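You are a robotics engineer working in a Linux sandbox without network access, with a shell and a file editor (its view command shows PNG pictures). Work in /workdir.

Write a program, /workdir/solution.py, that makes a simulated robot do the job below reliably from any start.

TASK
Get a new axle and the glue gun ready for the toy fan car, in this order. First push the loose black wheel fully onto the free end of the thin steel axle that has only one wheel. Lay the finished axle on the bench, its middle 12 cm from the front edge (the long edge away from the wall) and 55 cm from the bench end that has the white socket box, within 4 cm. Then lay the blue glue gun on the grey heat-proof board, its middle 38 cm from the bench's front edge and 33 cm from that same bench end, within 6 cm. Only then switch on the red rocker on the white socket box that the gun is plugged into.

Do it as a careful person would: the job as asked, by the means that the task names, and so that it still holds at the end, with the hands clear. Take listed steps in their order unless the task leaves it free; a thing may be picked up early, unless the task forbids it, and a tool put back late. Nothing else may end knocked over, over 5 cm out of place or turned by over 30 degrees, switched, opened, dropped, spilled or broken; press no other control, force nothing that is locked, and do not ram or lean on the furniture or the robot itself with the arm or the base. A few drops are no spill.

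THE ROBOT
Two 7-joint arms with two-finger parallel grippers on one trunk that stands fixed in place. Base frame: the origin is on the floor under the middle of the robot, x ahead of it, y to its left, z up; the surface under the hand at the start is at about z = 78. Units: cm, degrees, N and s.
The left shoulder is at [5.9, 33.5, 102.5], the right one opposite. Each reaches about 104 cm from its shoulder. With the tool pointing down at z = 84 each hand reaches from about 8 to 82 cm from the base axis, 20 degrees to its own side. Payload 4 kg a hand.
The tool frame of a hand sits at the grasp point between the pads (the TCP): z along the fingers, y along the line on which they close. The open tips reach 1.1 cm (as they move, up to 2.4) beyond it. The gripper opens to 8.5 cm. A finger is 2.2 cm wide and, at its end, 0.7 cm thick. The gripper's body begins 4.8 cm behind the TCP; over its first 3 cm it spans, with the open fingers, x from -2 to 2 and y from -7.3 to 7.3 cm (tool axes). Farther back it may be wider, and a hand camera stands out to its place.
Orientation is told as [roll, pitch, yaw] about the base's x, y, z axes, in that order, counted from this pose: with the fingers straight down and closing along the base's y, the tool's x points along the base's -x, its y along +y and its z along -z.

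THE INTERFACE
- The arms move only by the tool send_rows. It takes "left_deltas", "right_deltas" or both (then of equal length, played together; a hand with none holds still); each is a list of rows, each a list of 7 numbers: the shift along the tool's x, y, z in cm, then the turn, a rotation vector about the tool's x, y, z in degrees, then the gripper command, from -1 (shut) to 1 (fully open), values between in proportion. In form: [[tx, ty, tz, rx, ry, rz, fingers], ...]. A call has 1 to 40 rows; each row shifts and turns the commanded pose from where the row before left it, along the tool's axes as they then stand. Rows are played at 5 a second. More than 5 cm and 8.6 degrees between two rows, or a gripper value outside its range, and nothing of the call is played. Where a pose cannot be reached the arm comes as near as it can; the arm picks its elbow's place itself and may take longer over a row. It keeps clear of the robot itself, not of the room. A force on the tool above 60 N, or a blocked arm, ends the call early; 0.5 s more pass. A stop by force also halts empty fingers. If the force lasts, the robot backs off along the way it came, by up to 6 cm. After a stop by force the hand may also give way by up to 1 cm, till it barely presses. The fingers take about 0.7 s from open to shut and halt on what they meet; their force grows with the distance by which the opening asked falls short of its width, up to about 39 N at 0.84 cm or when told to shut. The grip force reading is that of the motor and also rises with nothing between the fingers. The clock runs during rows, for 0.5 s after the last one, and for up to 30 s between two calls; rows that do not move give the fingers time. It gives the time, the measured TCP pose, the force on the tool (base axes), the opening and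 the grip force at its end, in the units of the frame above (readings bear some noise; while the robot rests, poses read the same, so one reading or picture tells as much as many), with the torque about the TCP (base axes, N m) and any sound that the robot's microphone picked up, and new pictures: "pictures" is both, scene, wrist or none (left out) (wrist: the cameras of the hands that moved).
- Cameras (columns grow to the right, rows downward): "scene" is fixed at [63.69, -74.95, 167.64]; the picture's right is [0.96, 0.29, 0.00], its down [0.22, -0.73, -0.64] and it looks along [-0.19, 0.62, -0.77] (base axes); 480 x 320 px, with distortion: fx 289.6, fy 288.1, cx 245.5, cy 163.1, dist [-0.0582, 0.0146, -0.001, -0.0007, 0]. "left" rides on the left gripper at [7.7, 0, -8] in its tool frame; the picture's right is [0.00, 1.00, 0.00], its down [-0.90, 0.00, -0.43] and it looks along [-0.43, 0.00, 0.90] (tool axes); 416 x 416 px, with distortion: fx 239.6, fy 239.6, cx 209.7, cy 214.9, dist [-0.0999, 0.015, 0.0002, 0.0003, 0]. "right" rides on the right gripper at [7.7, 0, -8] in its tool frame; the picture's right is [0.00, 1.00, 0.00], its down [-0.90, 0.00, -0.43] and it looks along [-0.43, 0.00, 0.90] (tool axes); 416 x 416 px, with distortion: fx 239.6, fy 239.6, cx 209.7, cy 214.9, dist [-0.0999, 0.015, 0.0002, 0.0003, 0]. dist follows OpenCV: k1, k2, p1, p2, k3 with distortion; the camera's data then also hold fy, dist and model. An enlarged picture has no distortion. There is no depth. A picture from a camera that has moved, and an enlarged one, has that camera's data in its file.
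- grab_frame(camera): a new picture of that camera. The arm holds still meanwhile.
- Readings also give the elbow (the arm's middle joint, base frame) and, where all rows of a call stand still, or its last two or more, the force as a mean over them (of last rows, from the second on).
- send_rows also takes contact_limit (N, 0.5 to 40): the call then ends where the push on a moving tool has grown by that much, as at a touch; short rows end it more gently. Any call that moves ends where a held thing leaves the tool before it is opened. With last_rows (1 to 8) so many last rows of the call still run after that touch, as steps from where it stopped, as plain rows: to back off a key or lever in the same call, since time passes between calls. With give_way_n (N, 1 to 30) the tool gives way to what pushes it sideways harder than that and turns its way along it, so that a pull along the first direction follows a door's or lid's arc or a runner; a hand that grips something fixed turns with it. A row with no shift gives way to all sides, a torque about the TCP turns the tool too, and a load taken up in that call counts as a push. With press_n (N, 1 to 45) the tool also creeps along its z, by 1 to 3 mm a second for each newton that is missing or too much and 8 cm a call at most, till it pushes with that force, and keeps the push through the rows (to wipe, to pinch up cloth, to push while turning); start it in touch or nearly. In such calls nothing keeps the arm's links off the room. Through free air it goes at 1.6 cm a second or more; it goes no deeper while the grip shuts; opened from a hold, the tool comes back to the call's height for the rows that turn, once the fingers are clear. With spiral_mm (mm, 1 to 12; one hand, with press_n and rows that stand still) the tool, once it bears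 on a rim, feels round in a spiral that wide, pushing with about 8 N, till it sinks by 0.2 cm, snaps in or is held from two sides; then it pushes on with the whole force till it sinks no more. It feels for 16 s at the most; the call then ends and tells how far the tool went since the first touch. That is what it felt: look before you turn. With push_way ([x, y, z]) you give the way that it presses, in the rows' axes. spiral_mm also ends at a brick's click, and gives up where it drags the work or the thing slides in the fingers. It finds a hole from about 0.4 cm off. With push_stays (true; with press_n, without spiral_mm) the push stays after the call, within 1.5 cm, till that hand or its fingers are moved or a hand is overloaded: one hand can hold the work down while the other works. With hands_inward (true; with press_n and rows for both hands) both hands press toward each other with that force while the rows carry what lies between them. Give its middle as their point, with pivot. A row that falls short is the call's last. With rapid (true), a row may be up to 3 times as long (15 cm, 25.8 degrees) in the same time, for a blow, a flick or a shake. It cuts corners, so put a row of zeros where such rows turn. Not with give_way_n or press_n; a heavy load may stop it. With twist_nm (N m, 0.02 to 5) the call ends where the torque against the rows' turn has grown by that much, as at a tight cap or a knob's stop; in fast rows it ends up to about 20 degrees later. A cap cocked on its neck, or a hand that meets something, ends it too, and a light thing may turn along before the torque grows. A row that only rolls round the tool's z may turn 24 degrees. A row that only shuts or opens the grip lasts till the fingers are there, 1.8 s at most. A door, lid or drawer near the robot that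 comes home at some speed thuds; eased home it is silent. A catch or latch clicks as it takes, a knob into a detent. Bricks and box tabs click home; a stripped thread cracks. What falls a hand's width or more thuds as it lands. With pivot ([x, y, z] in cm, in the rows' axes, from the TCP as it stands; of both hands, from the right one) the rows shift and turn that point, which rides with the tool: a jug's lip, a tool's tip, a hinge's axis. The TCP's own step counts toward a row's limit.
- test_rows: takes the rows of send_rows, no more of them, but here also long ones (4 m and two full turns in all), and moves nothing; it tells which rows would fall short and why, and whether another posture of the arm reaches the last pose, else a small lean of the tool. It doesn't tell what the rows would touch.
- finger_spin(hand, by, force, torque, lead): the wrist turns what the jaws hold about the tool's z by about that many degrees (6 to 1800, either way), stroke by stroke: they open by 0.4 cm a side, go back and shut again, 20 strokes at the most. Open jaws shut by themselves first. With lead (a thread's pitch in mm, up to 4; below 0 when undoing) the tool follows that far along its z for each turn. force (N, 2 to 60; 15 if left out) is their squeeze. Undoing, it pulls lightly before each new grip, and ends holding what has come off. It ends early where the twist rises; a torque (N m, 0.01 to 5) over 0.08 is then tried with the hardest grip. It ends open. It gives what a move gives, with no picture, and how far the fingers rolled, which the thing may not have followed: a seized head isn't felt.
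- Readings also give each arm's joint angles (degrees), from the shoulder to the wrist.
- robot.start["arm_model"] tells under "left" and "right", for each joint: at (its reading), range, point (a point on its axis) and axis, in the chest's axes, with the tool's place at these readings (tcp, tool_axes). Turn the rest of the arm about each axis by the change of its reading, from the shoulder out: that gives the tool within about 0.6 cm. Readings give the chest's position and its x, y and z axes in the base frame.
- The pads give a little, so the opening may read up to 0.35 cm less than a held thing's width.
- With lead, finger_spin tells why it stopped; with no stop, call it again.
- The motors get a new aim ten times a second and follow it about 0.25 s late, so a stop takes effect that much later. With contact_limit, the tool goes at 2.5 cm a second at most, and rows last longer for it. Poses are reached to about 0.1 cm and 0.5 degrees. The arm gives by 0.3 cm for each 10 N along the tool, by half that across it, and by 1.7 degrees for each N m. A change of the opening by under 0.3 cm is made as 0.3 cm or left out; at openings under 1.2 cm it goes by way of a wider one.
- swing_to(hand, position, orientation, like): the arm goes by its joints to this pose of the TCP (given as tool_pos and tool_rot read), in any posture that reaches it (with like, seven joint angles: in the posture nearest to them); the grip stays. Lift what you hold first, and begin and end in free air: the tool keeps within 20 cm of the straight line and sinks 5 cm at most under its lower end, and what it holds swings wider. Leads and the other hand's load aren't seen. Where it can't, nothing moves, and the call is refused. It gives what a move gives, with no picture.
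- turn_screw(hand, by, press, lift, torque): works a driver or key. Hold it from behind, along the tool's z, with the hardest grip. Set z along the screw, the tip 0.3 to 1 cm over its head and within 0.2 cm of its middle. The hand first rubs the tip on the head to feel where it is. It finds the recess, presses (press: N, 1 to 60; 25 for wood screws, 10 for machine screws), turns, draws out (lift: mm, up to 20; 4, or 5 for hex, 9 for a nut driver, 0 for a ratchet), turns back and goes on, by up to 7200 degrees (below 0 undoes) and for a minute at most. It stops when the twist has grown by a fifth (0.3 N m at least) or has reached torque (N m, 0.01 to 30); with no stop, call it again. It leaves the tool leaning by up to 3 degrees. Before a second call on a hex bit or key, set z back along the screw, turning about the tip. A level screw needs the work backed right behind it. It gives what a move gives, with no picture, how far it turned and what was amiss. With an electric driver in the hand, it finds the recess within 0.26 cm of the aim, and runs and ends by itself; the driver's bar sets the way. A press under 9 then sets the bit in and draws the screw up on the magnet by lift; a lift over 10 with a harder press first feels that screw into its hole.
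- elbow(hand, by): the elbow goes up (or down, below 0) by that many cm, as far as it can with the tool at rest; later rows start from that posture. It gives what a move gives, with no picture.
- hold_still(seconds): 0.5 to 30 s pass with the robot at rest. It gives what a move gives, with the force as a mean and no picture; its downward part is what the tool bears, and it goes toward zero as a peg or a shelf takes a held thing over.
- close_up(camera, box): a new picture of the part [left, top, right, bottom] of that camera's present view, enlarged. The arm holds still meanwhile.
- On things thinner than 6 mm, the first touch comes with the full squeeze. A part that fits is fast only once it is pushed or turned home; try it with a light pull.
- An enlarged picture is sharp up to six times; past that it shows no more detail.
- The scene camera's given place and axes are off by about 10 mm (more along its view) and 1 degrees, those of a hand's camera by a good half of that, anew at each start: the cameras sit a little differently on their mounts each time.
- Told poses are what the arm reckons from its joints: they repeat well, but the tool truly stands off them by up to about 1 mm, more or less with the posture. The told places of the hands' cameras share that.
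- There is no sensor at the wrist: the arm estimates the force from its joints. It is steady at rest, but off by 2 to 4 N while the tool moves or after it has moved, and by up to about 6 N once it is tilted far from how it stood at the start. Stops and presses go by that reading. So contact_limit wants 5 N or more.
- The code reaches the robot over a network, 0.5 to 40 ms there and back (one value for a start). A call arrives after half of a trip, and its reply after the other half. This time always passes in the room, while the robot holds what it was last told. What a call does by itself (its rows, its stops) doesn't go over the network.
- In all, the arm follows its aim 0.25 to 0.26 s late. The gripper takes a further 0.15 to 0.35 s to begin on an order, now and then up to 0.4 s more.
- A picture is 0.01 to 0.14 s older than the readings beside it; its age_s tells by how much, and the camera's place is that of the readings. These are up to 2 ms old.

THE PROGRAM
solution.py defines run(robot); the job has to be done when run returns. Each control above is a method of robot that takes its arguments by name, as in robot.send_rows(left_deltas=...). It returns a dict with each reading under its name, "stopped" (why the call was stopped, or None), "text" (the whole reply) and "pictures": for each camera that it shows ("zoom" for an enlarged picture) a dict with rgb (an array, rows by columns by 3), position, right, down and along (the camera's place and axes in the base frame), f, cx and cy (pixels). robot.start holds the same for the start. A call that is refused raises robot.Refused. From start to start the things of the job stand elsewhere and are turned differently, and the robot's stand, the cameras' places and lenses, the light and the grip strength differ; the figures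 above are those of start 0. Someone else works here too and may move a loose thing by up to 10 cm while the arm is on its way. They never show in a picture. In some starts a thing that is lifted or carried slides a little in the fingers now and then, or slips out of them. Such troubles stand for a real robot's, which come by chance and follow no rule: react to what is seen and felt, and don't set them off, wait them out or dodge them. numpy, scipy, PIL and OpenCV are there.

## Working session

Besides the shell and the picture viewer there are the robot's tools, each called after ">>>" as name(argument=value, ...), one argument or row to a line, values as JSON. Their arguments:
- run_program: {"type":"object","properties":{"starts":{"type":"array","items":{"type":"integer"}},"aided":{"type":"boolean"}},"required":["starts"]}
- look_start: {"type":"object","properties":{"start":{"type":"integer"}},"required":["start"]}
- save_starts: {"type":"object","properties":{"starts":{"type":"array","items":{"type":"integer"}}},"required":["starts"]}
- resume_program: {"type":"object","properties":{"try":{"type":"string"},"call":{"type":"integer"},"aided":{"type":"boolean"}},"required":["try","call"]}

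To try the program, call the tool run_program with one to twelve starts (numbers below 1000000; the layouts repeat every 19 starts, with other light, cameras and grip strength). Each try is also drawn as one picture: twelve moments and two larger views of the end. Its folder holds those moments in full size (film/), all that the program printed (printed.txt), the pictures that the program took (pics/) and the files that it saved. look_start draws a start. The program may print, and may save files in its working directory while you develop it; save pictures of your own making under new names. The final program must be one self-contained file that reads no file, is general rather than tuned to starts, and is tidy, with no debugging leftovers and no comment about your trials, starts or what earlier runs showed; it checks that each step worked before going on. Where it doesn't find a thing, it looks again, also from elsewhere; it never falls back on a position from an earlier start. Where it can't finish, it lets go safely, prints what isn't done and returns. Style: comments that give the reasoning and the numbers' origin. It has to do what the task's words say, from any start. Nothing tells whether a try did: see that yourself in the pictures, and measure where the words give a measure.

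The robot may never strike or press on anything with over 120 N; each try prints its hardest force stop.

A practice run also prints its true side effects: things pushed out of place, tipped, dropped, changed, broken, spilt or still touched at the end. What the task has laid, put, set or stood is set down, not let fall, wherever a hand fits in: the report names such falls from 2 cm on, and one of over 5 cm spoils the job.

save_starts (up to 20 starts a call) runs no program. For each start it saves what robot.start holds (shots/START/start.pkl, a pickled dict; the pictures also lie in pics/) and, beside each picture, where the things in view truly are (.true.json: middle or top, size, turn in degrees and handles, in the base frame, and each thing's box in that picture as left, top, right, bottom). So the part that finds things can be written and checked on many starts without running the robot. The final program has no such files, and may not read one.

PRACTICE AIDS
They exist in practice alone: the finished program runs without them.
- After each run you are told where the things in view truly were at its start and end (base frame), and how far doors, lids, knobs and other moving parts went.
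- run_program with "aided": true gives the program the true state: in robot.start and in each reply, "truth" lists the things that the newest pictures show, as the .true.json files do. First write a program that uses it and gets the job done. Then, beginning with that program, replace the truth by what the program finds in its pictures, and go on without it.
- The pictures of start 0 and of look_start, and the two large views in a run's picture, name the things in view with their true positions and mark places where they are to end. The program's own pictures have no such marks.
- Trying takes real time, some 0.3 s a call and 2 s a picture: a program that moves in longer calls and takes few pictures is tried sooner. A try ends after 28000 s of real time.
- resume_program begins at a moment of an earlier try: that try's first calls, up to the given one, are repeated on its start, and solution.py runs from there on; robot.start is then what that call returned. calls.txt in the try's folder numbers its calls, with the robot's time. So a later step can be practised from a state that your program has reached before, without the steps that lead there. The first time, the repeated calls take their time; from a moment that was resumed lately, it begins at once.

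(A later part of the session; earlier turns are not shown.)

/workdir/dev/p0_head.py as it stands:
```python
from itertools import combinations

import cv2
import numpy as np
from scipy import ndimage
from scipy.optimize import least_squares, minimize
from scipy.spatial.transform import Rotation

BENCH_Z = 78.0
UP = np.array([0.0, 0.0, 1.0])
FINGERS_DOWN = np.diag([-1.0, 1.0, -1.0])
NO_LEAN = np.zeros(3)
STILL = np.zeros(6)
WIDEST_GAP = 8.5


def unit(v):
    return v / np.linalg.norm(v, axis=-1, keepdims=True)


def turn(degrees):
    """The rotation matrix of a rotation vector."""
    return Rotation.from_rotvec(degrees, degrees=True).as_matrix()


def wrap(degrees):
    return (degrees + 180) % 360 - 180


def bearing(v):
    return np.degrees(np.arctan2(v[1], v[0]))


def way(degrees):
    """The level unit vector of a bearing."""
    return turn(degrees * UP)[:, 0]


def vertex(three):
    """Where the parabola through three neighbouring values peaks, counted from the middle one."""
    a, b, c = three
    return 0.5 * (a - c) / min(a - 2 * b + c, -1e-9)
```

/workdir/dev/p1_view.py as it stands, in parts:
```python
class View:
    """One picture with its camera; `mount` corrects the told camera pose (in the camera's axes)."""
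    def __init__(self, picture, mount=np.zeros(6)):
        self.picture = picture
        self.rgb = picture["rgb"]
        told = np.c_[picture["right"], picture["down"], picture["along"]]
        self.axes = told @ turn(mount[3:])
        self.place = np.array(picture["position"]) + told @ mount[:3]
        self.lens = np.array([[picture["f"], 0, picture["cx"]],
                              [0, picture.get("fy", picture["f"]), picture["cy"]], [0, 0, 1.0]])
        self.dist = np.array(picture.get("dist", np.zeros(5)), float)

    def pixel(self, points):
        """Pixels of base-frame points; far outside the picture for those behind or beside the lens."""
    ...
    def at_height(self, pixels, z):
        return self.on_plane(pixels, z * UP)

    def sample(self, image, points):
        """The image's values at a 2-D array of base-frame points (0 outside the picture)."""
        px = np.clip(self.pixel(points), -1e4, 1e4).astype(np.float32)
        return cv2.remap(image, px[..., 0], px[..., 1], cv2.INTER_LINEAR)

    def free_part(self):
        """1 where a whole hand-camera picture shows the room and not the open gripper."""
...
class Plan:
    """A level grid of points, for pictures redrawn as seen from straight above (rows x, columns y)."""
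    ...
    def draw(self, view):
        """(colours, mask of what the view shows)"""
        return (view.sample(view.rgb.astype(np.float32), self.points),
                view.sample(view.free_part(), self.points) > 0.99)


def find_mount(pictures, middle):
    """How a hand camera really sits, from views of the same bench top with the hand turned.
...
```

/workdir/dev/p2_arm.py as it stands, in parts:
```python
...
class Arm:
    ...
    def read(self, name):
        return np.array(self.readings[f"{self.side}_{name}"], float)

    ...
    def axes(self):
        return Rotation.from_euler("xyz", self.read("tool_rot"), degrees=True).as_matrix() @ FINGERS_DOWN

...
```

View /workdir/dev/v.png

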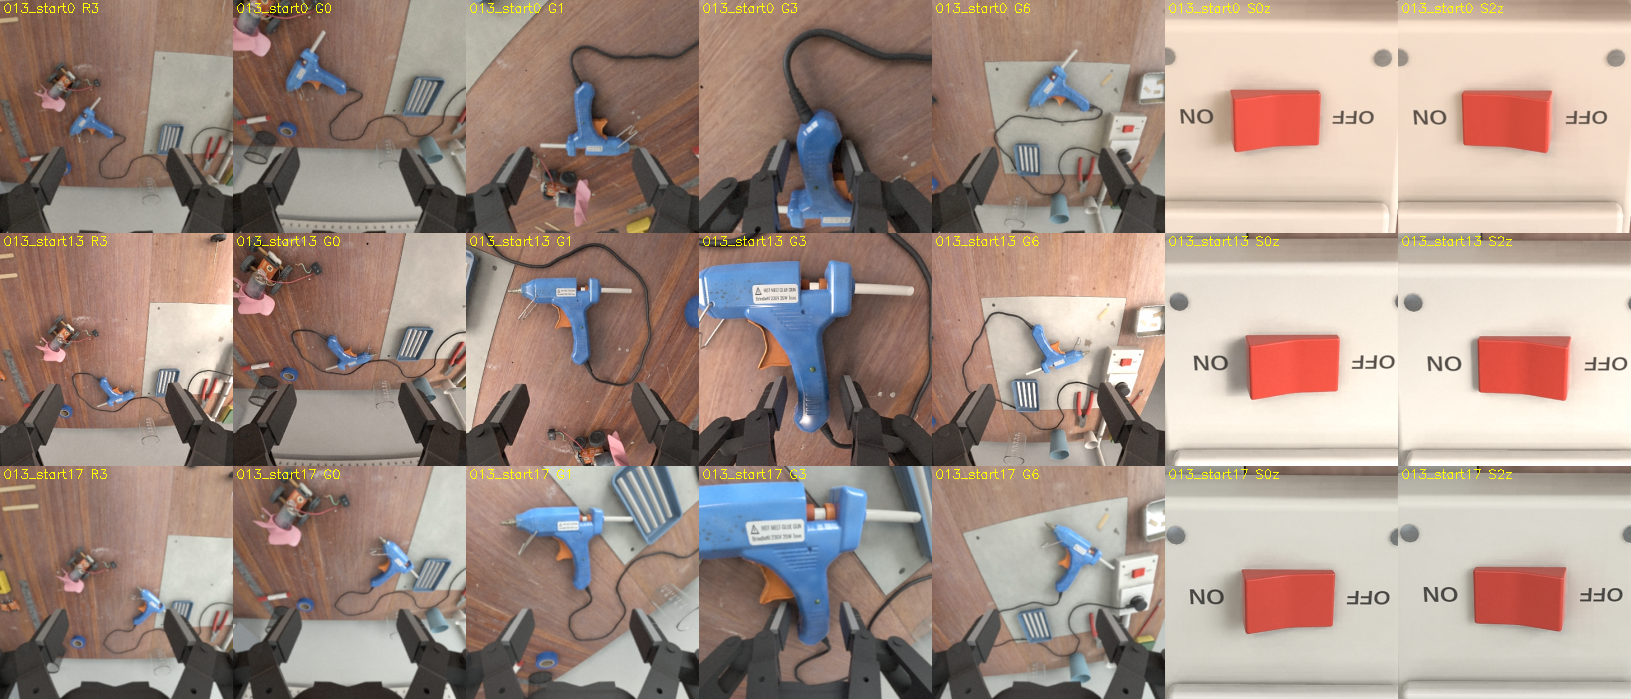

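View /workdir/runs/013_start17/film.png

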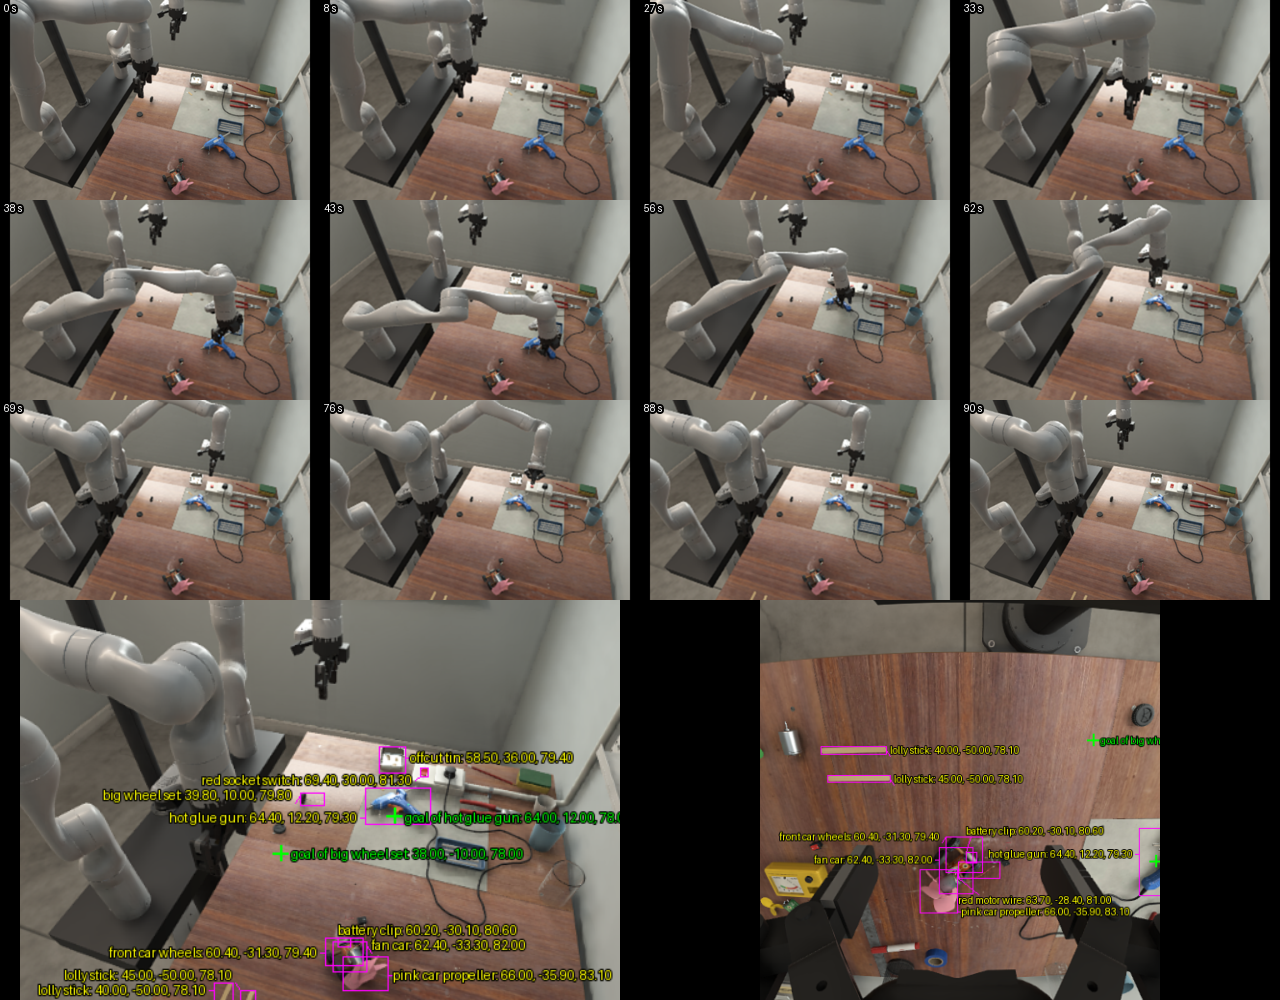

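>>> save_starts(
  starts=[19,20,21,22,23,24,25,26,27,28,29,30,31,32,33,34,35,36,37,38],
)

```text
shots/19: start.pkl, pics/000_scene.true.json, pics/000_right.true.json, pics/000_left.true.json
shots/20: start.pkl, pics/000_scene.true.json, pics/000_right.true.json, pics/000_left.true.json
shots/21: start.pkl, pics/000_scene.true.json, pics/000_right.true.json, pics/000_left.true.json
shots/22: start.pkl, pics/000_scene.true.json, pics/000_right.true.json, pics/000_left.true.json
shots/23: start.pkl, pics/000_scene.true.json, pics/000_right.true.json, pics/000_left.true.json
shots/24: start.pkl, pics/000_scene.true.json, pics/000_right.true.json, pics/000_left.true.json
shots/25: start.pkl, pics/000_scene.true.json, pics/000_right.true.json, pics/000_left.true.json
shots/26: start.pkl, pics/000_scene.true.json, pics/000_right.true.json, pics/000_left.true.json
shots/27: start.pkl, pics/000_scene.true.json, pics/000_right.true.json, pics/000_left.true.json
shots/28: start.pkl, pics/000_scene.true.json, pics/000_right.true.json, pics/000_left.true.json
shots/29: start.pkl, pics/000_scene.true.json, pics/000_right.true.json, pics/000_left.true.json
shots/30: start.pkl, pics/000_scene.true.json, pics/000_right.true.json, pics/000_left.true.json
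shots/31: start.pkl, pics/000_scene.true.json, pics/000_right.true.json, pics/000_left.true.json
shots/32: start.pkl, pics/000_scene.true.json, pics/000_right.true.json, pics/000_left.true.json
shots/33: start.pkl, pics/000_scene.true.json, pics/000_right.true.json, pics/000_left.true.json
shots/34: start.pkl, pics/000_scene.true.json, pics/000_right.true.json, pics/000_left.true.json
shots/35: start.pkl, pics/000_scene.true.json, pics/000_right.true.json, pics/000_left.true.json
shots/36: start.pkl, pics/000_scene.true.json, pics/000_right.true.json, pics/000_left.true.json
shots/37: start.pkl, pics/000_scene.true.json, pics/000_right.true.json, pics/000_left.true.json
shots/38: start.pkl, pics/000_scene.true.json, pics/000_right.true.json, pics/000_left.true.json
```

```bash
cd /workdir && python3 - <<'E'
import cv2,numpy as np
ims=[cv2.resize(cv2.imread(f'shots/{s}/pics/000_left.png'),None,fx=.48,fy=.48,interpolation=cv2.INTER_AREA) for s in range(39)]
ims.append(ims[0]*0)
cv2.imwrite('dev/v.png',np.vstack([np.hstack(ims[i:i+8]) for i in range(0,40,8)]))
E
```

```text
(no output)
```

View /workdir/dev/v.png

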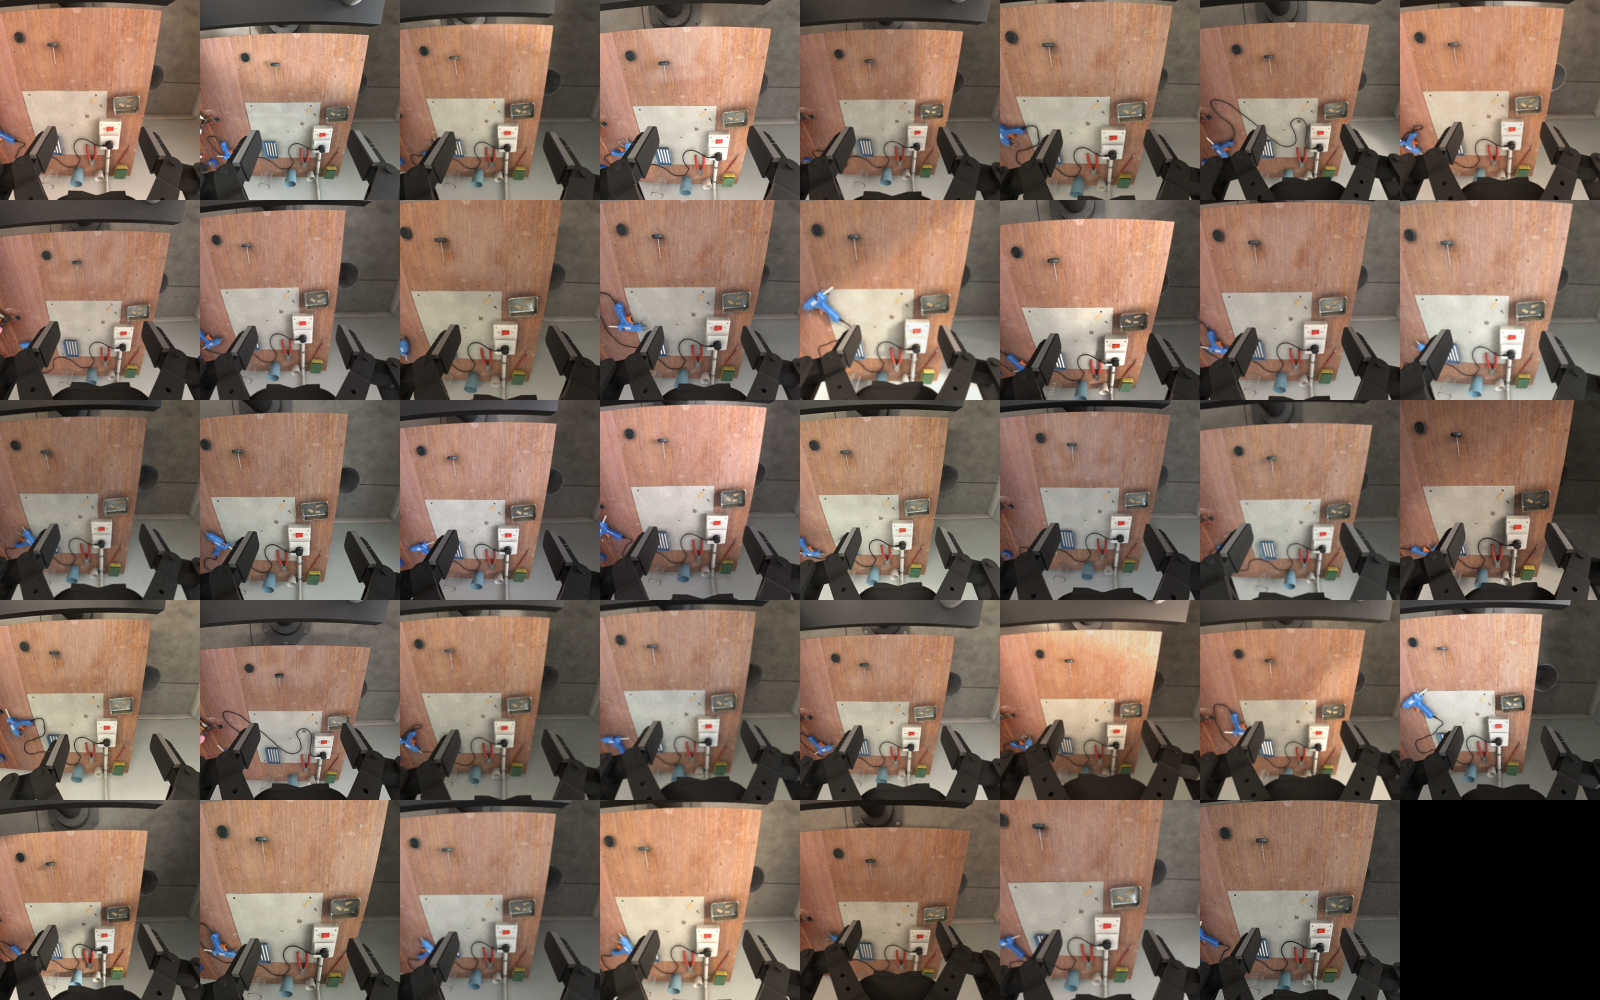

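```bash
cd /workdir && cat > dev/p3_find.py <<'E'


# ---------------------------------------------------------------- finding things

class Bench:
    """The bench's front corner at the robot's left, and the ways to the wall and along the front edge."""

    def __init__(self, corner, angle):
        self.corner, self.inward, self.along = corner, way(angle), way(angle - 90)

    def point(self, from_front, from_end):
        return self.corner + from_front * self.inward + from_end * self.along

    def measure(self, points):
        """(distance from the front edge, distance from the end)"""
        return (points - self.corner) @ self.inward, (points - self.corner) @ self.along


def find_bench(view):
    """Two edges at a right angle, outside which the picture is much darker and greyer than the wood."""
    red, green = view.rgb[..., 0].astype(np.float32), view.rgb[..., 1].astype(np.float32)
    woodiness = np.log(np.maximum(3 * red - 2 * green, 10))
    plan = Plan((35, 30), (30, 40), 0.2, BENCH_Z)
    middle = plan.points.mean((0, 1))
    best = None
    for angle in np.arange(-15, 15.1, 0.5):
        points = middle + (plan.points - middle) @ turn(angle * UP).T
        wood, seen = view.sample(woodiness, points), view.sample(view.free_part(), points) > 0.99
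        # The step across 0.8 cm; capped, so that a long edge beats a short stark one.
        rise = np.clip(wood[4:] - wood[:-4], 0, 0.6) * (seen[4:] & seen[:-4])
        fall = np.clip(wood[:, :-4] - wood[:, 4:], 0, 0.6) * (seen[:, 4:] & seen[:, :-4])
        front = ndimage.gaussian_filter1d(rise[:, 50:200].mean(1), 1.5)
        row = front.argmax()
        end = ndimage.gaussian_filter1d(fall[row:row + 125].mean(0), 1.5)
        score = min(front.max(), end.max()), front.max() + end.max()
        if best is None or score[1] > best[0][1]:
            best = score, Bench(points[row + 2, end.argmax() + 2], angle)
    return best[1] if best[0][0] > 0.25 else None


def darkness(rgb, wheel_pixels):
    """How much darker than its surroundings each pixel is, 0 to 1, in red, where wood and tyre differ most."""
    red = cv2.GaussianBlur(rgb[..., 0].astype(np.float32), (0, 0), max(wheel_pixels / 80, 0.5))
    scale = 12 / wheel_pixels
    small = cv2.resize(red, None, fx=scale, fy=scale, interpolation=cv2.INTER_AREA)
    around = cv2.resize(ndimage.median_filter(small, 25), red.shape[::-1])
    return 1 - red / np.maximum(around, 1)


def dark_spots(view, bench):
    """Places on the bench with something black of about a wheel's size, the likeliest first."""
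    plan = Plan(bench.point(24, 50), (28, 50), 0.2, BENCH_Z + 1)
    colours, seen = plan.draw(view)
    from_front, from_end = bench.measure(plan.points)
    seen &= (from_front > 0.5) & (from_end > 0.5)
    if not seen.any():
        return []
    colours[~seen] = np.median(colours[seen], 0)
    dark = darkness(colours, 2 * WHEEL_RADIUS / plan.step)
    labels, count = ndimage.label(ndimage.binary_opening(dark > 0.4, np.ones((3, 3))))
    spots = []
    for label in range(1, count + 1):
        cells = np.argwhere(labels == label)
        length = cv2.minEnclosingCircle(cells.astype(np.float32))[1] * 2 * plan.step
        # From above a wheel covers 3.6 cm2 standing and 10.2 cm2 lying; slanted views add to that.
        if 2.0 < len(cells) * plan.step ** 2 < 17 and 2.8 < length < 6.0:
            spots.append((abs(length - 2 * WHEEL_RADIUS), plan.point(cells.mean(0))))
    return [place for _, place in sorted(spots, key=lambda spot: spot[0])]
E
cat >> dev/p0_head.py <<'E'
WHEEL_RADIUS = 1.8
E
cat > dev/lib.py <<'E'
import pickle,glob,time,sys,json
exec(''.join(open(f).read() for f in sorted(glob.glob('/workdir/dev/p[0-9]_*.py'))))
np.set_printoptions(precision=2,suppress=True,linewidth=180)
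def shot(s):
    d=pickle.load(open(f'/workdir/shots/{s}/start.pkl','rb')); T={}
    for c in ('scene','left','right'):
        for t in json.load(open(f'/workdir/shots/{s}/pics/000_{c}.true.json'))['things']: T.setdefault(t['name'],t)
    return d,T
def offset(s):
    return (np.array(shot(s%19)[1]['red socket switch']['centre'])-[64.4,25,81.3])*[1,1,0]
def load(d):
    D=pickle.load(open(d+'/data.pkl','rb'))
    if isinstance(D,list):
        L=D; D={}
        for p in L:
            D[p['tag']]=p; n=0
            while f"{p['tag']}.{n}" in D: n+=1
            D[f"{p['tag']}.{n}"]=p
    return D
def montage(ims,cols,sc=1,gam=1):
    H=max(i.shape[0] for i in ims);W=max(i.shape[1] for i in ims); o=[]
    for i in ims:
        c=np.zeros((H,W,3),np.uint8); c[:i.shape[0],:i.shape[1]]=i if i.ndim==3 else i[...,None]; o.append(c)
    while len(o)%cols:o.append(o[0]*0)
    m=np.vstack([np.hstack(o[i:i+cols]) for i in range(0,len(o),cols)])[...,::-1]
    cv2.imwrite('/workdir/dev/v.png',cv2.resize(((m/255.)**gam*255).astype('uint8'),None,fx=sc,fy=sc,interpolation=cv2.INTER_AREA))
E
cat > dev/t_bench.py <<'E'
exec(open('/workdir/dev/lib.py').read())
for s in range(39):
    d,T=shot(s); off=offset(s); t=time.time()
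    b=find_bench(View(d['pictures']['left'])); t=time.time()-t
    tb=Bench(np.array([21,40,78.])+off,0)
    out=[]
    for c in ('left','right'):
        out.append([tuple((p-off)[:2].round().astype(int).tolist()) for p in dark_spots(View(d['pictures'][c]),tb)])
    print(s,None if b is None else ((b.corner-tb.corner)[:2],round(bearing(b.inward),1)),round(t,1),out)
E
python3 dev/t_bench.py
```

```text
0 (array([ 0.09, -0.08]), np.float64(-0.5)) 1.2 [[(29, -7)], [(29, -7), (54, -40)]]
1 (array([0. , 0.6]), np.float64(0.0)) 1.1 [[(29, -7)], [(60, -37), (32, 5), (29, -7), (72, -4)]]
2 (array([0.2, 0.4]), np.float64(0.0)) 1.1 [[(29, -7), (54, 36)], [(31, 5), (29, -8), (59, -51), (59, -36), (54, 23)]]
3 (array([-0.6,  0.8]), np.float64(0.0)) 1.2 [[(29, -7), (73, 13)], [(28, -7), (31, 6)]]
4 (array([ 0.24, -0.68]), np.float64(-0.5)) 1.4 [[(29, -8)], [(60, -36), (30, -8), (33, 4), (22, 18)]]
5 (array([0.98, 0.43]), np.float64(-1.0)) 1.2 [[(32, 5), (29, -6)], [(29, -8), (31, 4), (54, -40), (70, -6), (57, -35)]]
6 (array([ 1., -1.]), np.float64(0.0)) 1.1 [[(30, -6)], [(30, 6), (28, -7)]]
7 (array([ 0. , -0.4]), np.float64(0.0)) 1.1 [[(29, -6), (56, 35)], [(69, -27), (29, -8), (31, 4), (56, -39)]]
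8 (array([-0.2, -0.2]), np.float64(0.0)) 1.1 [[(29, -7), (32, 5)], [(29, -7), (55, -39), (32, 6), (59, -35)]]
9 (array([ 0.13, -1.04]), np.float64(1.0)) 1.1 [[(30, -7), (56, 35)], [(70, -33), (31, 5), (29, -8), (59, -36)]]
10 None 1.2 [[(31, 5), (56, 36), (29, -6)], [(30, -7), (34, 5), (56, -40)]]
11 None 1.0 [[(32, 5), (55, -15), (30, -6), (73, 12), (58, -14)], [(56, -15), (29, -7), (59, -35), (72, -4), (58, -27), (32, 5), (56, -40)]]
12 None 1.1 [[(30, -6), (57, 35)], [(29, -7), (55, 24), (55, -39), (32, 5)]]
13 (array([-0.2,  0.8]), np.float64(0.0)) 1.1 [[(29, -7)], [(29, -8), (72, -6), (32, 5)]]
14 (array([ 0.2, -0.2]), np.float64(0.0)) 1.1 [[(32, 4), (29, -7), (56, 35)], [(29, -7), (53, -38), (32, 5), (66, -22), (71, -4)]]
15 None 1.1 [[(29, -7), (54, 35)], [(29, -8), (53, 25), (31, 4), (71, -3)]]
16 (array([-0.11, -0.08]), np.float64(-0.5)) 1.1 [[(32, 5), (29, -6)], [(30, -7), (33, 5), (58, -33)]]
17 (array([0.2, 0.4]), np.float64(0.0)) 1.1 [[(29, -7)], [(29, -8), (31, 5)]]
18 (array([-0.2,  0.6]), np.float64(0.0)) 1.2 [[(29, -7), (73, 12), (53, 36)], [(29, -7), (32, 5), (72, -5), (53, 25)]]
19 (array([-0.4, -0.2]), np.float64(0.0)) 1.1 [[(51, 35), (56, 35), (58, -28), (29, -7)], [(31, 5), (56, -39), (72, -6), (29, -7), (72, -26)]]
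20 (array([ 0.48, -1.08]), np.float64(-0.5)) 1.3 [[(32, 4), (29, -7), (56, 34), (73, 24)], [(29, -7), (31, 5), (72, -30)]]
21 (array([-0.27,  0.53]), np.float64(-0.5)) 1.1 [[(29, -6), (31, 5), (56, 36), (58, -32)], [(29, -6), (55, -39), (59, -36), (31, 6), (71, -3)]]
22 (array([-1.05, -0.77]), np.float64(1.0)) 1.1 [[(29, -8), (54, 35)], [(29, -8), (32, 4), (72, -5)]]
23 None 1.1 [[(29, -6), (56, 36), (63, 20), (32, 5)], [(30, -7), (55, -39), (32, 4)]]
24 (array([0.6, 1.2]), np.float64(0.0)) 1.4 [[(33, 6), (30, -6)], [(28, -6), (54, -39), (31, 6), (56, -33)]]
25 (array([-0.2, -0.4]), np.float64(0.0)) 1.3 [[(48, -20), (29, -7), (71, 0), (32, 5)], [(32, 5), (29, -7)]]
26 (array([0.49, 0.12]), np.float64(-0.5)) 1.3 [[(57, 35), (29, -7)], [(29, -7), (59, -35), (56, -38), (31, 6), (53, 25), (68, -22)]]
27 (array([-0.48, -0.53]), np.float64(0.5)) 1.2 [[(29, -6), (72, 25)], [(29, -7), (31, 5), (55, -39), (72, -6)]]
28 (array([0.6, 0. ]), np.float64(0.0)) 1.3 [[(29, -6), (32, 5)], [(30, -7), (33, 5), (71, -31), (22, -10), (54, -38)]]
29 (array([-2.6,  0.2]), np.float64(0.0)) 1.1 [[(71, 31), (29, -6), (55, -31), (53, 36)], [(56, -40), (29, -8), (72, -7), (32, 4)]]
30 (array([ 0. , -0.8]), np.float64(0.0)) 1.2 [[(29, -7), (54, -15), (53, 35)], [(52, 23), (29, -8), (55, -16), (53, 38)]]
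31 (array([0.84, 0.11]), np.float64(-0.5)) 1.2 [[(30, -6), (58, -8), (64, 19)], [(71, -6), (30, -8), (57, -35), (33, 3), (50, -13), (22, 14)]]
32 (array([-0.48, -0.88]), np.float64(0.5)) 1.1 [[(29, -7), (51, 35)], [(33, 4), (30, -8)]]
33 None 1.2 [[(30, -7), (56, 37)], [(29, -7), (55, -40), (68, -23), (54, 36), (54, 25)]]
34 (array([-0.2,  0.4]), np.float64(0.0)) 1.2 [[(29, -7)], [(53, 25), (28, -7), (52, 34)]]
35 (array([0.09, 0.12]), np.float64(-0.5)) 1.1 [[(29, -7), (53, 36)], [(28, -8), (59, -38), (60, -54), (31, 4), (69, -16)]]
36 (array([ 0.92, -1.13]), np.float64(-0.5)) 1.1 [[(29, -6), (32, 5)], [(30, -8), (33, 4)]]
37 None 1.2 [[(30, -5), (32, 5), (57, 36)], [(29, -8), (56, -40), (32, 5)]]
38 None 1.0 [[(57, 35), (73, 12), (30, -7)], [(29, -7), (32, 5), (72, -6), (71, -26), (56, -40)]]
```

```bash
cd /workdir && cat > dev/t_dark.py <<'E'
exec(open('/workdir/dev/lib.py').read())
ims=[]
for s in [0,1,2,3,4,6,9,12,13,17,19,22,23,26,29,30,31,34]:
    d,T=shot(s); off=offset(s)
    plan=Plan(np.array([32,0,0])+off,(9,12),0.2,79); col,seen=plan.draw(View(d['pictures']['left'])); col[~seen]=np.median(col[seen],0)
    dark=darkness(col,18)
    w=(col[...,0]-col[...,2])/(col.sum(2)+10); w0=ndimage.median_filter(w,37)
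    f=lambda a:np.repeat(np.clip(a*255,0,255)[...,None],3,2)
    ims.append(np.hstack([col,f(dark),f((w0-w)/np.maximum(w0,.05))]).astype('uint8'))
montage(ims,3,1.45)
E
python3 dev/t_dark.py
```

```text
(no output)
```

View /workdir/dev/v.png

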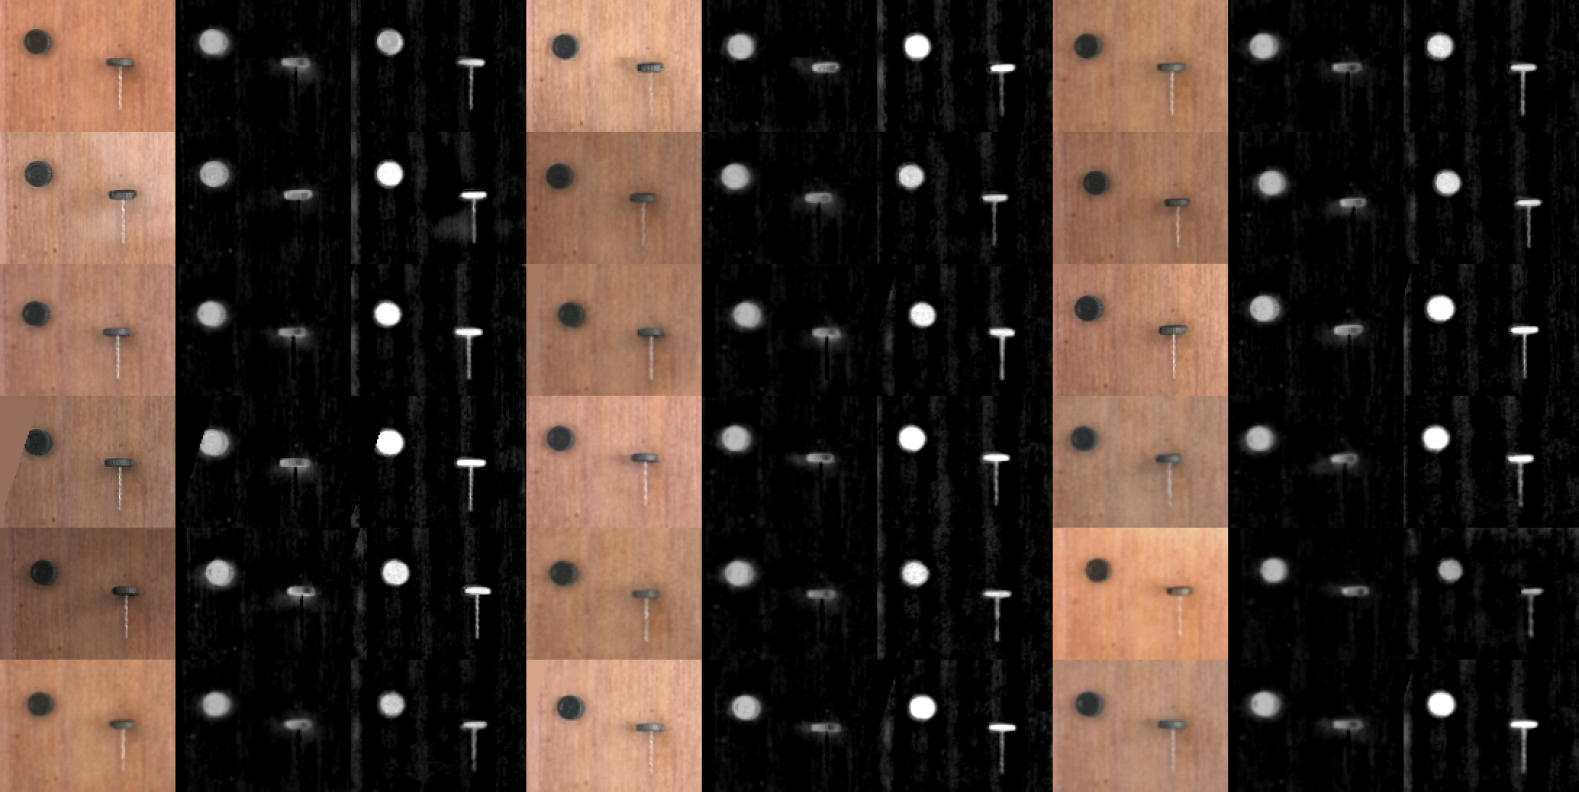

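```bash
cd /workdir && python3 - <<'E'
s=open('dev/p3_find.py').read()
i=s.index('def darkness(')
s=s[:i]+'''def contrasts(rgb, wheel_pixels):
    """How much darker and how much greyer than its surroundings each pixel is, each up to 1."""
    colours = cv2.GaussianBlur(rgb.astype(np.float32), (0, 0), max(wheel_pixels / 100, 0.5))
    red = colours[..., 0]
    warmth = (red - colours[..., 2]) / (colours.sum(2) + 10)

    def around(image):    # the median over two wheel widths, which a wheel cannot sway
        scale = 12 / wheel_pixels
        small = cv2.resize(image, None, fx=scale, fy=scale, interpolation=cv2.INTER_AREA)
        return cv2.resize(ndimage.median_filter(small, 27), image.shape[::-1])

    usual = around(warmth)
    return 1 - red / np.maximum(around(red), 1), np.clip((usual - warmth) / np.maximum(usual, 0.08), -1, 1)


def tyre_blobs(dark, grey, wheel_pixels):
    """The pixels (row, column) of each patch of tyre colour. Shadows are not grey, and glare is not dark."""
    mask = (dark + 0.5 * np.maximum(grey, 0) > 0.55).astype(np.uint8)
    brush = cv2.getStructuringElement(cv2.MORPH_ELLIPSE, (2 * max(int(wheel_pixels / 16), 1) + 1,) * 2)
    mask = cv2.morphologyEx(cv2.morphologyEx(mask, cv2.MORPH_CLOSE, brush), cv2.MORPH_OPEN, brush)
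    labels, count = ndimage.label(mask)
    return [np.argwhere(labels == label) for label in range(1, count + 1)]


def dark_spots(view, bench):
    """Places on the bench with something black of about a wheel's size."""
    plan = Plan(bench.point(24, 50), (28, 50), 0.2, BENCH_Z + 1)
    colours, seen = plan.draw(view)
    from_front, from_end = bench.measure(plan.points)
    seen &= (from_front > 0.5) & (from_end > 0.5)
    if not seen.any():
        return []
    colours[~seen] = np.median(colours[seen], 0)
    size = 2 * WHEEL_RADIUS / plan.step
    spots = []
    for cells in tyre_blobs(*contrasts(colours, size), size):
        length = 2 * cv2.minEnclosingCircle(cells.astype(np.float32))[1] * plan.step
        # From above a wheel covers 3.6 cm2 standing and 10.2 cm2 lying; slanted views add to that.
        if 2.0 < len(cells) * plan.step ** 2 < 18 and 2.6 < length < 6.5:
            spots.append(plan.point(cells.mean(0)))
    return spots


def circle(centre, axis, radius, count=48):
    first = unit(np.cross(axis, np.eye(3)[np.abs(axis).argmin()]))
    angles = np.linspace(0, 2 * np.pi, count, endpoint=False)[:, None]
    return centre + radius * (np.cos(angles) * first + np.sin(angles) * np.cross(axis, first))


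def tyre_points(centre, axis):
    """Both edges of the tread and both rounded shoulders."""
    return np.concatenate([circle(centre + side * out * axis, axis, radius) for side in (-1, 1)
                           for out, radius in ((0.36, WHEEL_RADIUS), (WHEEL_WIDTH / 2, 1.6))])


class Wheel:
    """A wheel at rest. With an axle, `axis` points from the wheel along it."""

    def __init__(self, centre, axis, has_axle):
        self.centre, self.axis, self.has_axle = centre, axis, has_axle
        self.lying = axis[2] > 0.9


def fit_wheel(view, near):
    """The lying or standing wheel whose outline fits the black thing nearest to a place, or None."""
    per_cm = view.lens[0, 0] / ((near - view.place) @ view.axes[:, 2])
    size = 2 * WHEEL_RADIUS * per_cm
    dark, grey = contrasts(view.rgb, size)
    blobs = [b[:, ::-1] for b in tyre_blobs(dark, grey, size) if 1.5 < len(b) / per_cm ** 2 < 20]
    if not blobs:
        return None
    blob = min(blobs, key=lambda b: np.linalg.norm(b.mean(0) - view.pixel(near)))
    ways = circle(np.zeros(3), UP, 1, 36)[:, :2].T
    outline = (blob @ ways).max(0) + 0.5

    def pose(values):
        if len(values) == 2:
            return np.r_[values, BENCH_Z + WHEEL_WIDTH / 2], UP
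        return np.r_[values[:2], BENCH_Z + WHEEL_RADIUS], way(values[2] * 30)

    def misses(values):
        return ((view.pixel(tyre_points(*pose(values))) @ ways).max(0) - outline) / per_cm

    guess = view.at_height(blob.mean(0), BENCH_Z + 1)[:2]
    fit = min((least_squares(misses, start, loss="soft_l1", f_scale=0.05)
               for start in (guess, np.r_[guess, 0], np.r_[guess, 2], np.r_[guess, 4])), key=lambda f: f.cost)
    if np.abs(fit.fun).mean() > 0.1:
        return None
    centre, axis = pose(fit.x)
    axle = None if len(fit.x) == 2 else find_axle(view, dark, grey, centre, axis)
    return Wheel(centre, axis if axle is None else axle, axle is not None)


def find_axle(view, dark, grey, centre, axis):
    """The level way from a standing wheel along which a thin steel line runs, or None."""
    best, best_way = 0.2, None
    lengths = np.linspace(2.2, 5.6, 30)[:, None]
    for angle in bearing(axis) + np.add.outer([0, 180], np.arange(-15, 15.1, 0.5)).ravel():
        along, across = way(angle), way(angle + 90)
        strips = centre + lengths * along + np.array([-0.3, -0.04, 0.04, 0.3])[:, None, None] * across
        steel = view.sample(grey, strips) - view.sample(dark, strips)
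        ridge = np.median(steel[1:3].mean(0) - steel[[0, 3]].max(0))
        if ridge > best:
            best, best_way = ridge, along
    return best_way
'''
open('dev/p3_find.py','w').write(s)
E
echo "WHEEL_WIDTH = 1.0" >> dev/p0_head.py
python3 - <<'E'
s=open('/workdir/dev/p1_view.py').read()
s=s.replace('''        self.lens = np.array([[picture["f"], 0, picture["cx"]],
                              [0, picture.get("fy", picture["f"]), picture["cy"]], [0, 0, 1.0]])''','''        # cx and cy count from a pixel's corner, array indices from its middle.
        self.lens = np.array([[picture["f"], 0, picture["cx"] - 0.5],
                              [0, picture.get("fy", picture["f"]), picture["cy"] - 0.5], [0, 0, 1.0]])''')
open('/workdir/dev/p1_view.py','w').write(s)
E
cat > dev/t_wheel.py <<'E'
exec(open('/workdir/dev/lib.py').read())
miss=0
for s in range(39):
    d,T=shot(s); off=offset(s); tb=Bench(np.array([21,40,78.])+off,0)
    for c in ('left','right'):
        sp=np.array([(p-off)[:2] for p in dark_spots(View(d['pictures'][c]),tb)]).reshape(-1,2)
        ok=[len(sp) and np.linalg.norm(sp-q,axis=1).min()<2.5 for q in ([29,-7],[31.85,5])]
        if not all(ok): print(s,c,ok,sp.round().tolist())
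for d in sorted(glob.glob('runs/012_start*')):
    D=load(d); off=offset(int(d.split('start')[1]))
    mL=find_mount([D[k] for k in ('L0','L1','L2','L3')],(40,12)); mR=find_mount([D[k] for k in ('R0','R1','R2','Rw')],(40,-12))
    for tag,m,q in (('Rwz',mR,[29,-7,78.5]),('Rw',mR,[29,-7,78.5]),('Laz',mL,[31.85,5,79.8]),('La',mL,[31.85,5,79.8]),('L2',mL,[31.85,5,79.8]),('R2',mR,[31.85,5,79.8])):
        t=time.time(); w=fit_wheel(View(D[tag],m),q+off+[.5,.5,0])
        print(d,tag,None if w is None else (w.centre-off-q,round(bearing(w.axis),1),w.lying,w.has_axle),round(time.time()-t,2))
E
python3 dev/t_wheel.py
```

```text
runs/012_start0 Rwz (array([0.07, 0.1 , 0.  ]), np.float64(0.0), np.True_, False) 0.21
runs/012_start0 Rw (array([0.08, 0.1 , 0.  ]), np.float64(0.0), np.True_, False) 0.27
runs/012_start0 Laz (array([-0.03,  0.06,  0.  ]), np.float64(0.8), np.False_, True) 0.12
runs/012_start0 La (array([-0.02,  0.07,  0.  ]), np.float64(0.9), np.False_, True) 0.2
runs/012_start0 L2 (array([-0.05,  0.03,  0.  ]), np.float64(1.0), np.False_, True) 0.3
runs/012_start0 R2 (array([0.05, 0.1 , 0.  ]), np.float64(1.7), np.False_, True) 0.22
runs/012_start13 Rwz (array([-0.05, -0.13,  0.  ]), np.float64(0.0), np.True_, False) 0.13
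runs/012_start13 Rw (array([-0.06, -0.12,  0.  ]), np.float64(0.0), np.True_, False) 0.19
runs/012_start13 Laz (array([-0.04, -0.1 ,  0.  ]), np.float64(1.1), np.False_, True) 0.08
runs/012_start13 La (array([-0.03, -0.11,  0.  ]), np.float64(1.5), np.False_, True) 0.17
runs/012_start13 L2 (array([-0.04, -0.16,  0.  ]), np.float64(3.0), np.False_, True) 0.26
runs/012_start13 R2 (array([-0.1, -0.1,  0. ]), np.float64(1.9), np.False_, True) 0.19
runs/012_start3 Rwz (array([-0.1 ,  0.06,  0.  ]), np.float64(0.0), np.True_, False) 0.12
runs/012_start3 Rw (array([-0.09,  0.03,  0.  ]), np.float64(0.0), np.True_, False) 0.21
runs/012_start3 Laz (array([-0.05, -0.06,  0.  ]), np.float64(0.5), np.False_, True) 0.08
runs/012_start3 La (array([-0.03, -0.08,  0.  ]), np.float64(0.7), np.False_, True) 0.15
runs/012_start3 L2 (array([-0.08, -0.06,  0.  ]), np.float64(1.1), np.False_, True) 0.28
runs/012_start3 R2 (array([ -2.92, -11.93,  -1.3 ]), np.float64(0.0), np.True_, False) 0.19
runs/012_start5 Rwz (array([0.04, 0.03, 0.  ]), np.float64(0.0), np.True_, False) 0.08
runs/012_start5 Rw (array([0.04, 0.01, 0.  ]), np.float64(0.0), np.True_, False) 0.23
runs/012_start5 Laz (array([ 0.02, -0.02,  0.  ]), np.float64(0.5), np.False_, True) 0.08
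runs/012_start5 La (array([ 0.05, -0.04,  0.  ]), np.float64(1.2), np.False_, True) 0.16
runs/012_start5 L2 (array([ 0.04, -0.01,  0.  ]), np.float64(1.5), np.False_, True) 0.27
runs/012_start5 R2 (array([ 0.05, -0.02,  0.  ]), np.float64(1.6), np.False_, True) 0.22
runs/012_start9 Rwz (array([0.03, 0.03, 0.  ]), np.float64(0.0), np.True_, False) 0.12
runs/012_start9 Rw (array([0.04, 0.01, 0.  ]), np.float64(0.0), np.True_, False) 0.18
runs/012_start9 Laz (array([-0.04, -0.07,  0.  ]), np.float64(1.1), np.False_, True) 0.1
runs/012_start9 La (array([-0.03, -0.09,  0.  ]), np.float64(1.1), np.False_, True) 0.17
runs/012_start9 L2 (array([-0.  , -0.01,  0.  ]), np.float64(0.5), np.False_, True) 0.25
runs/012_start9 R2 (array([-0.04, -0.  ,  0.  ]), np.float64(1.5), np.False_, True) 0.23
```

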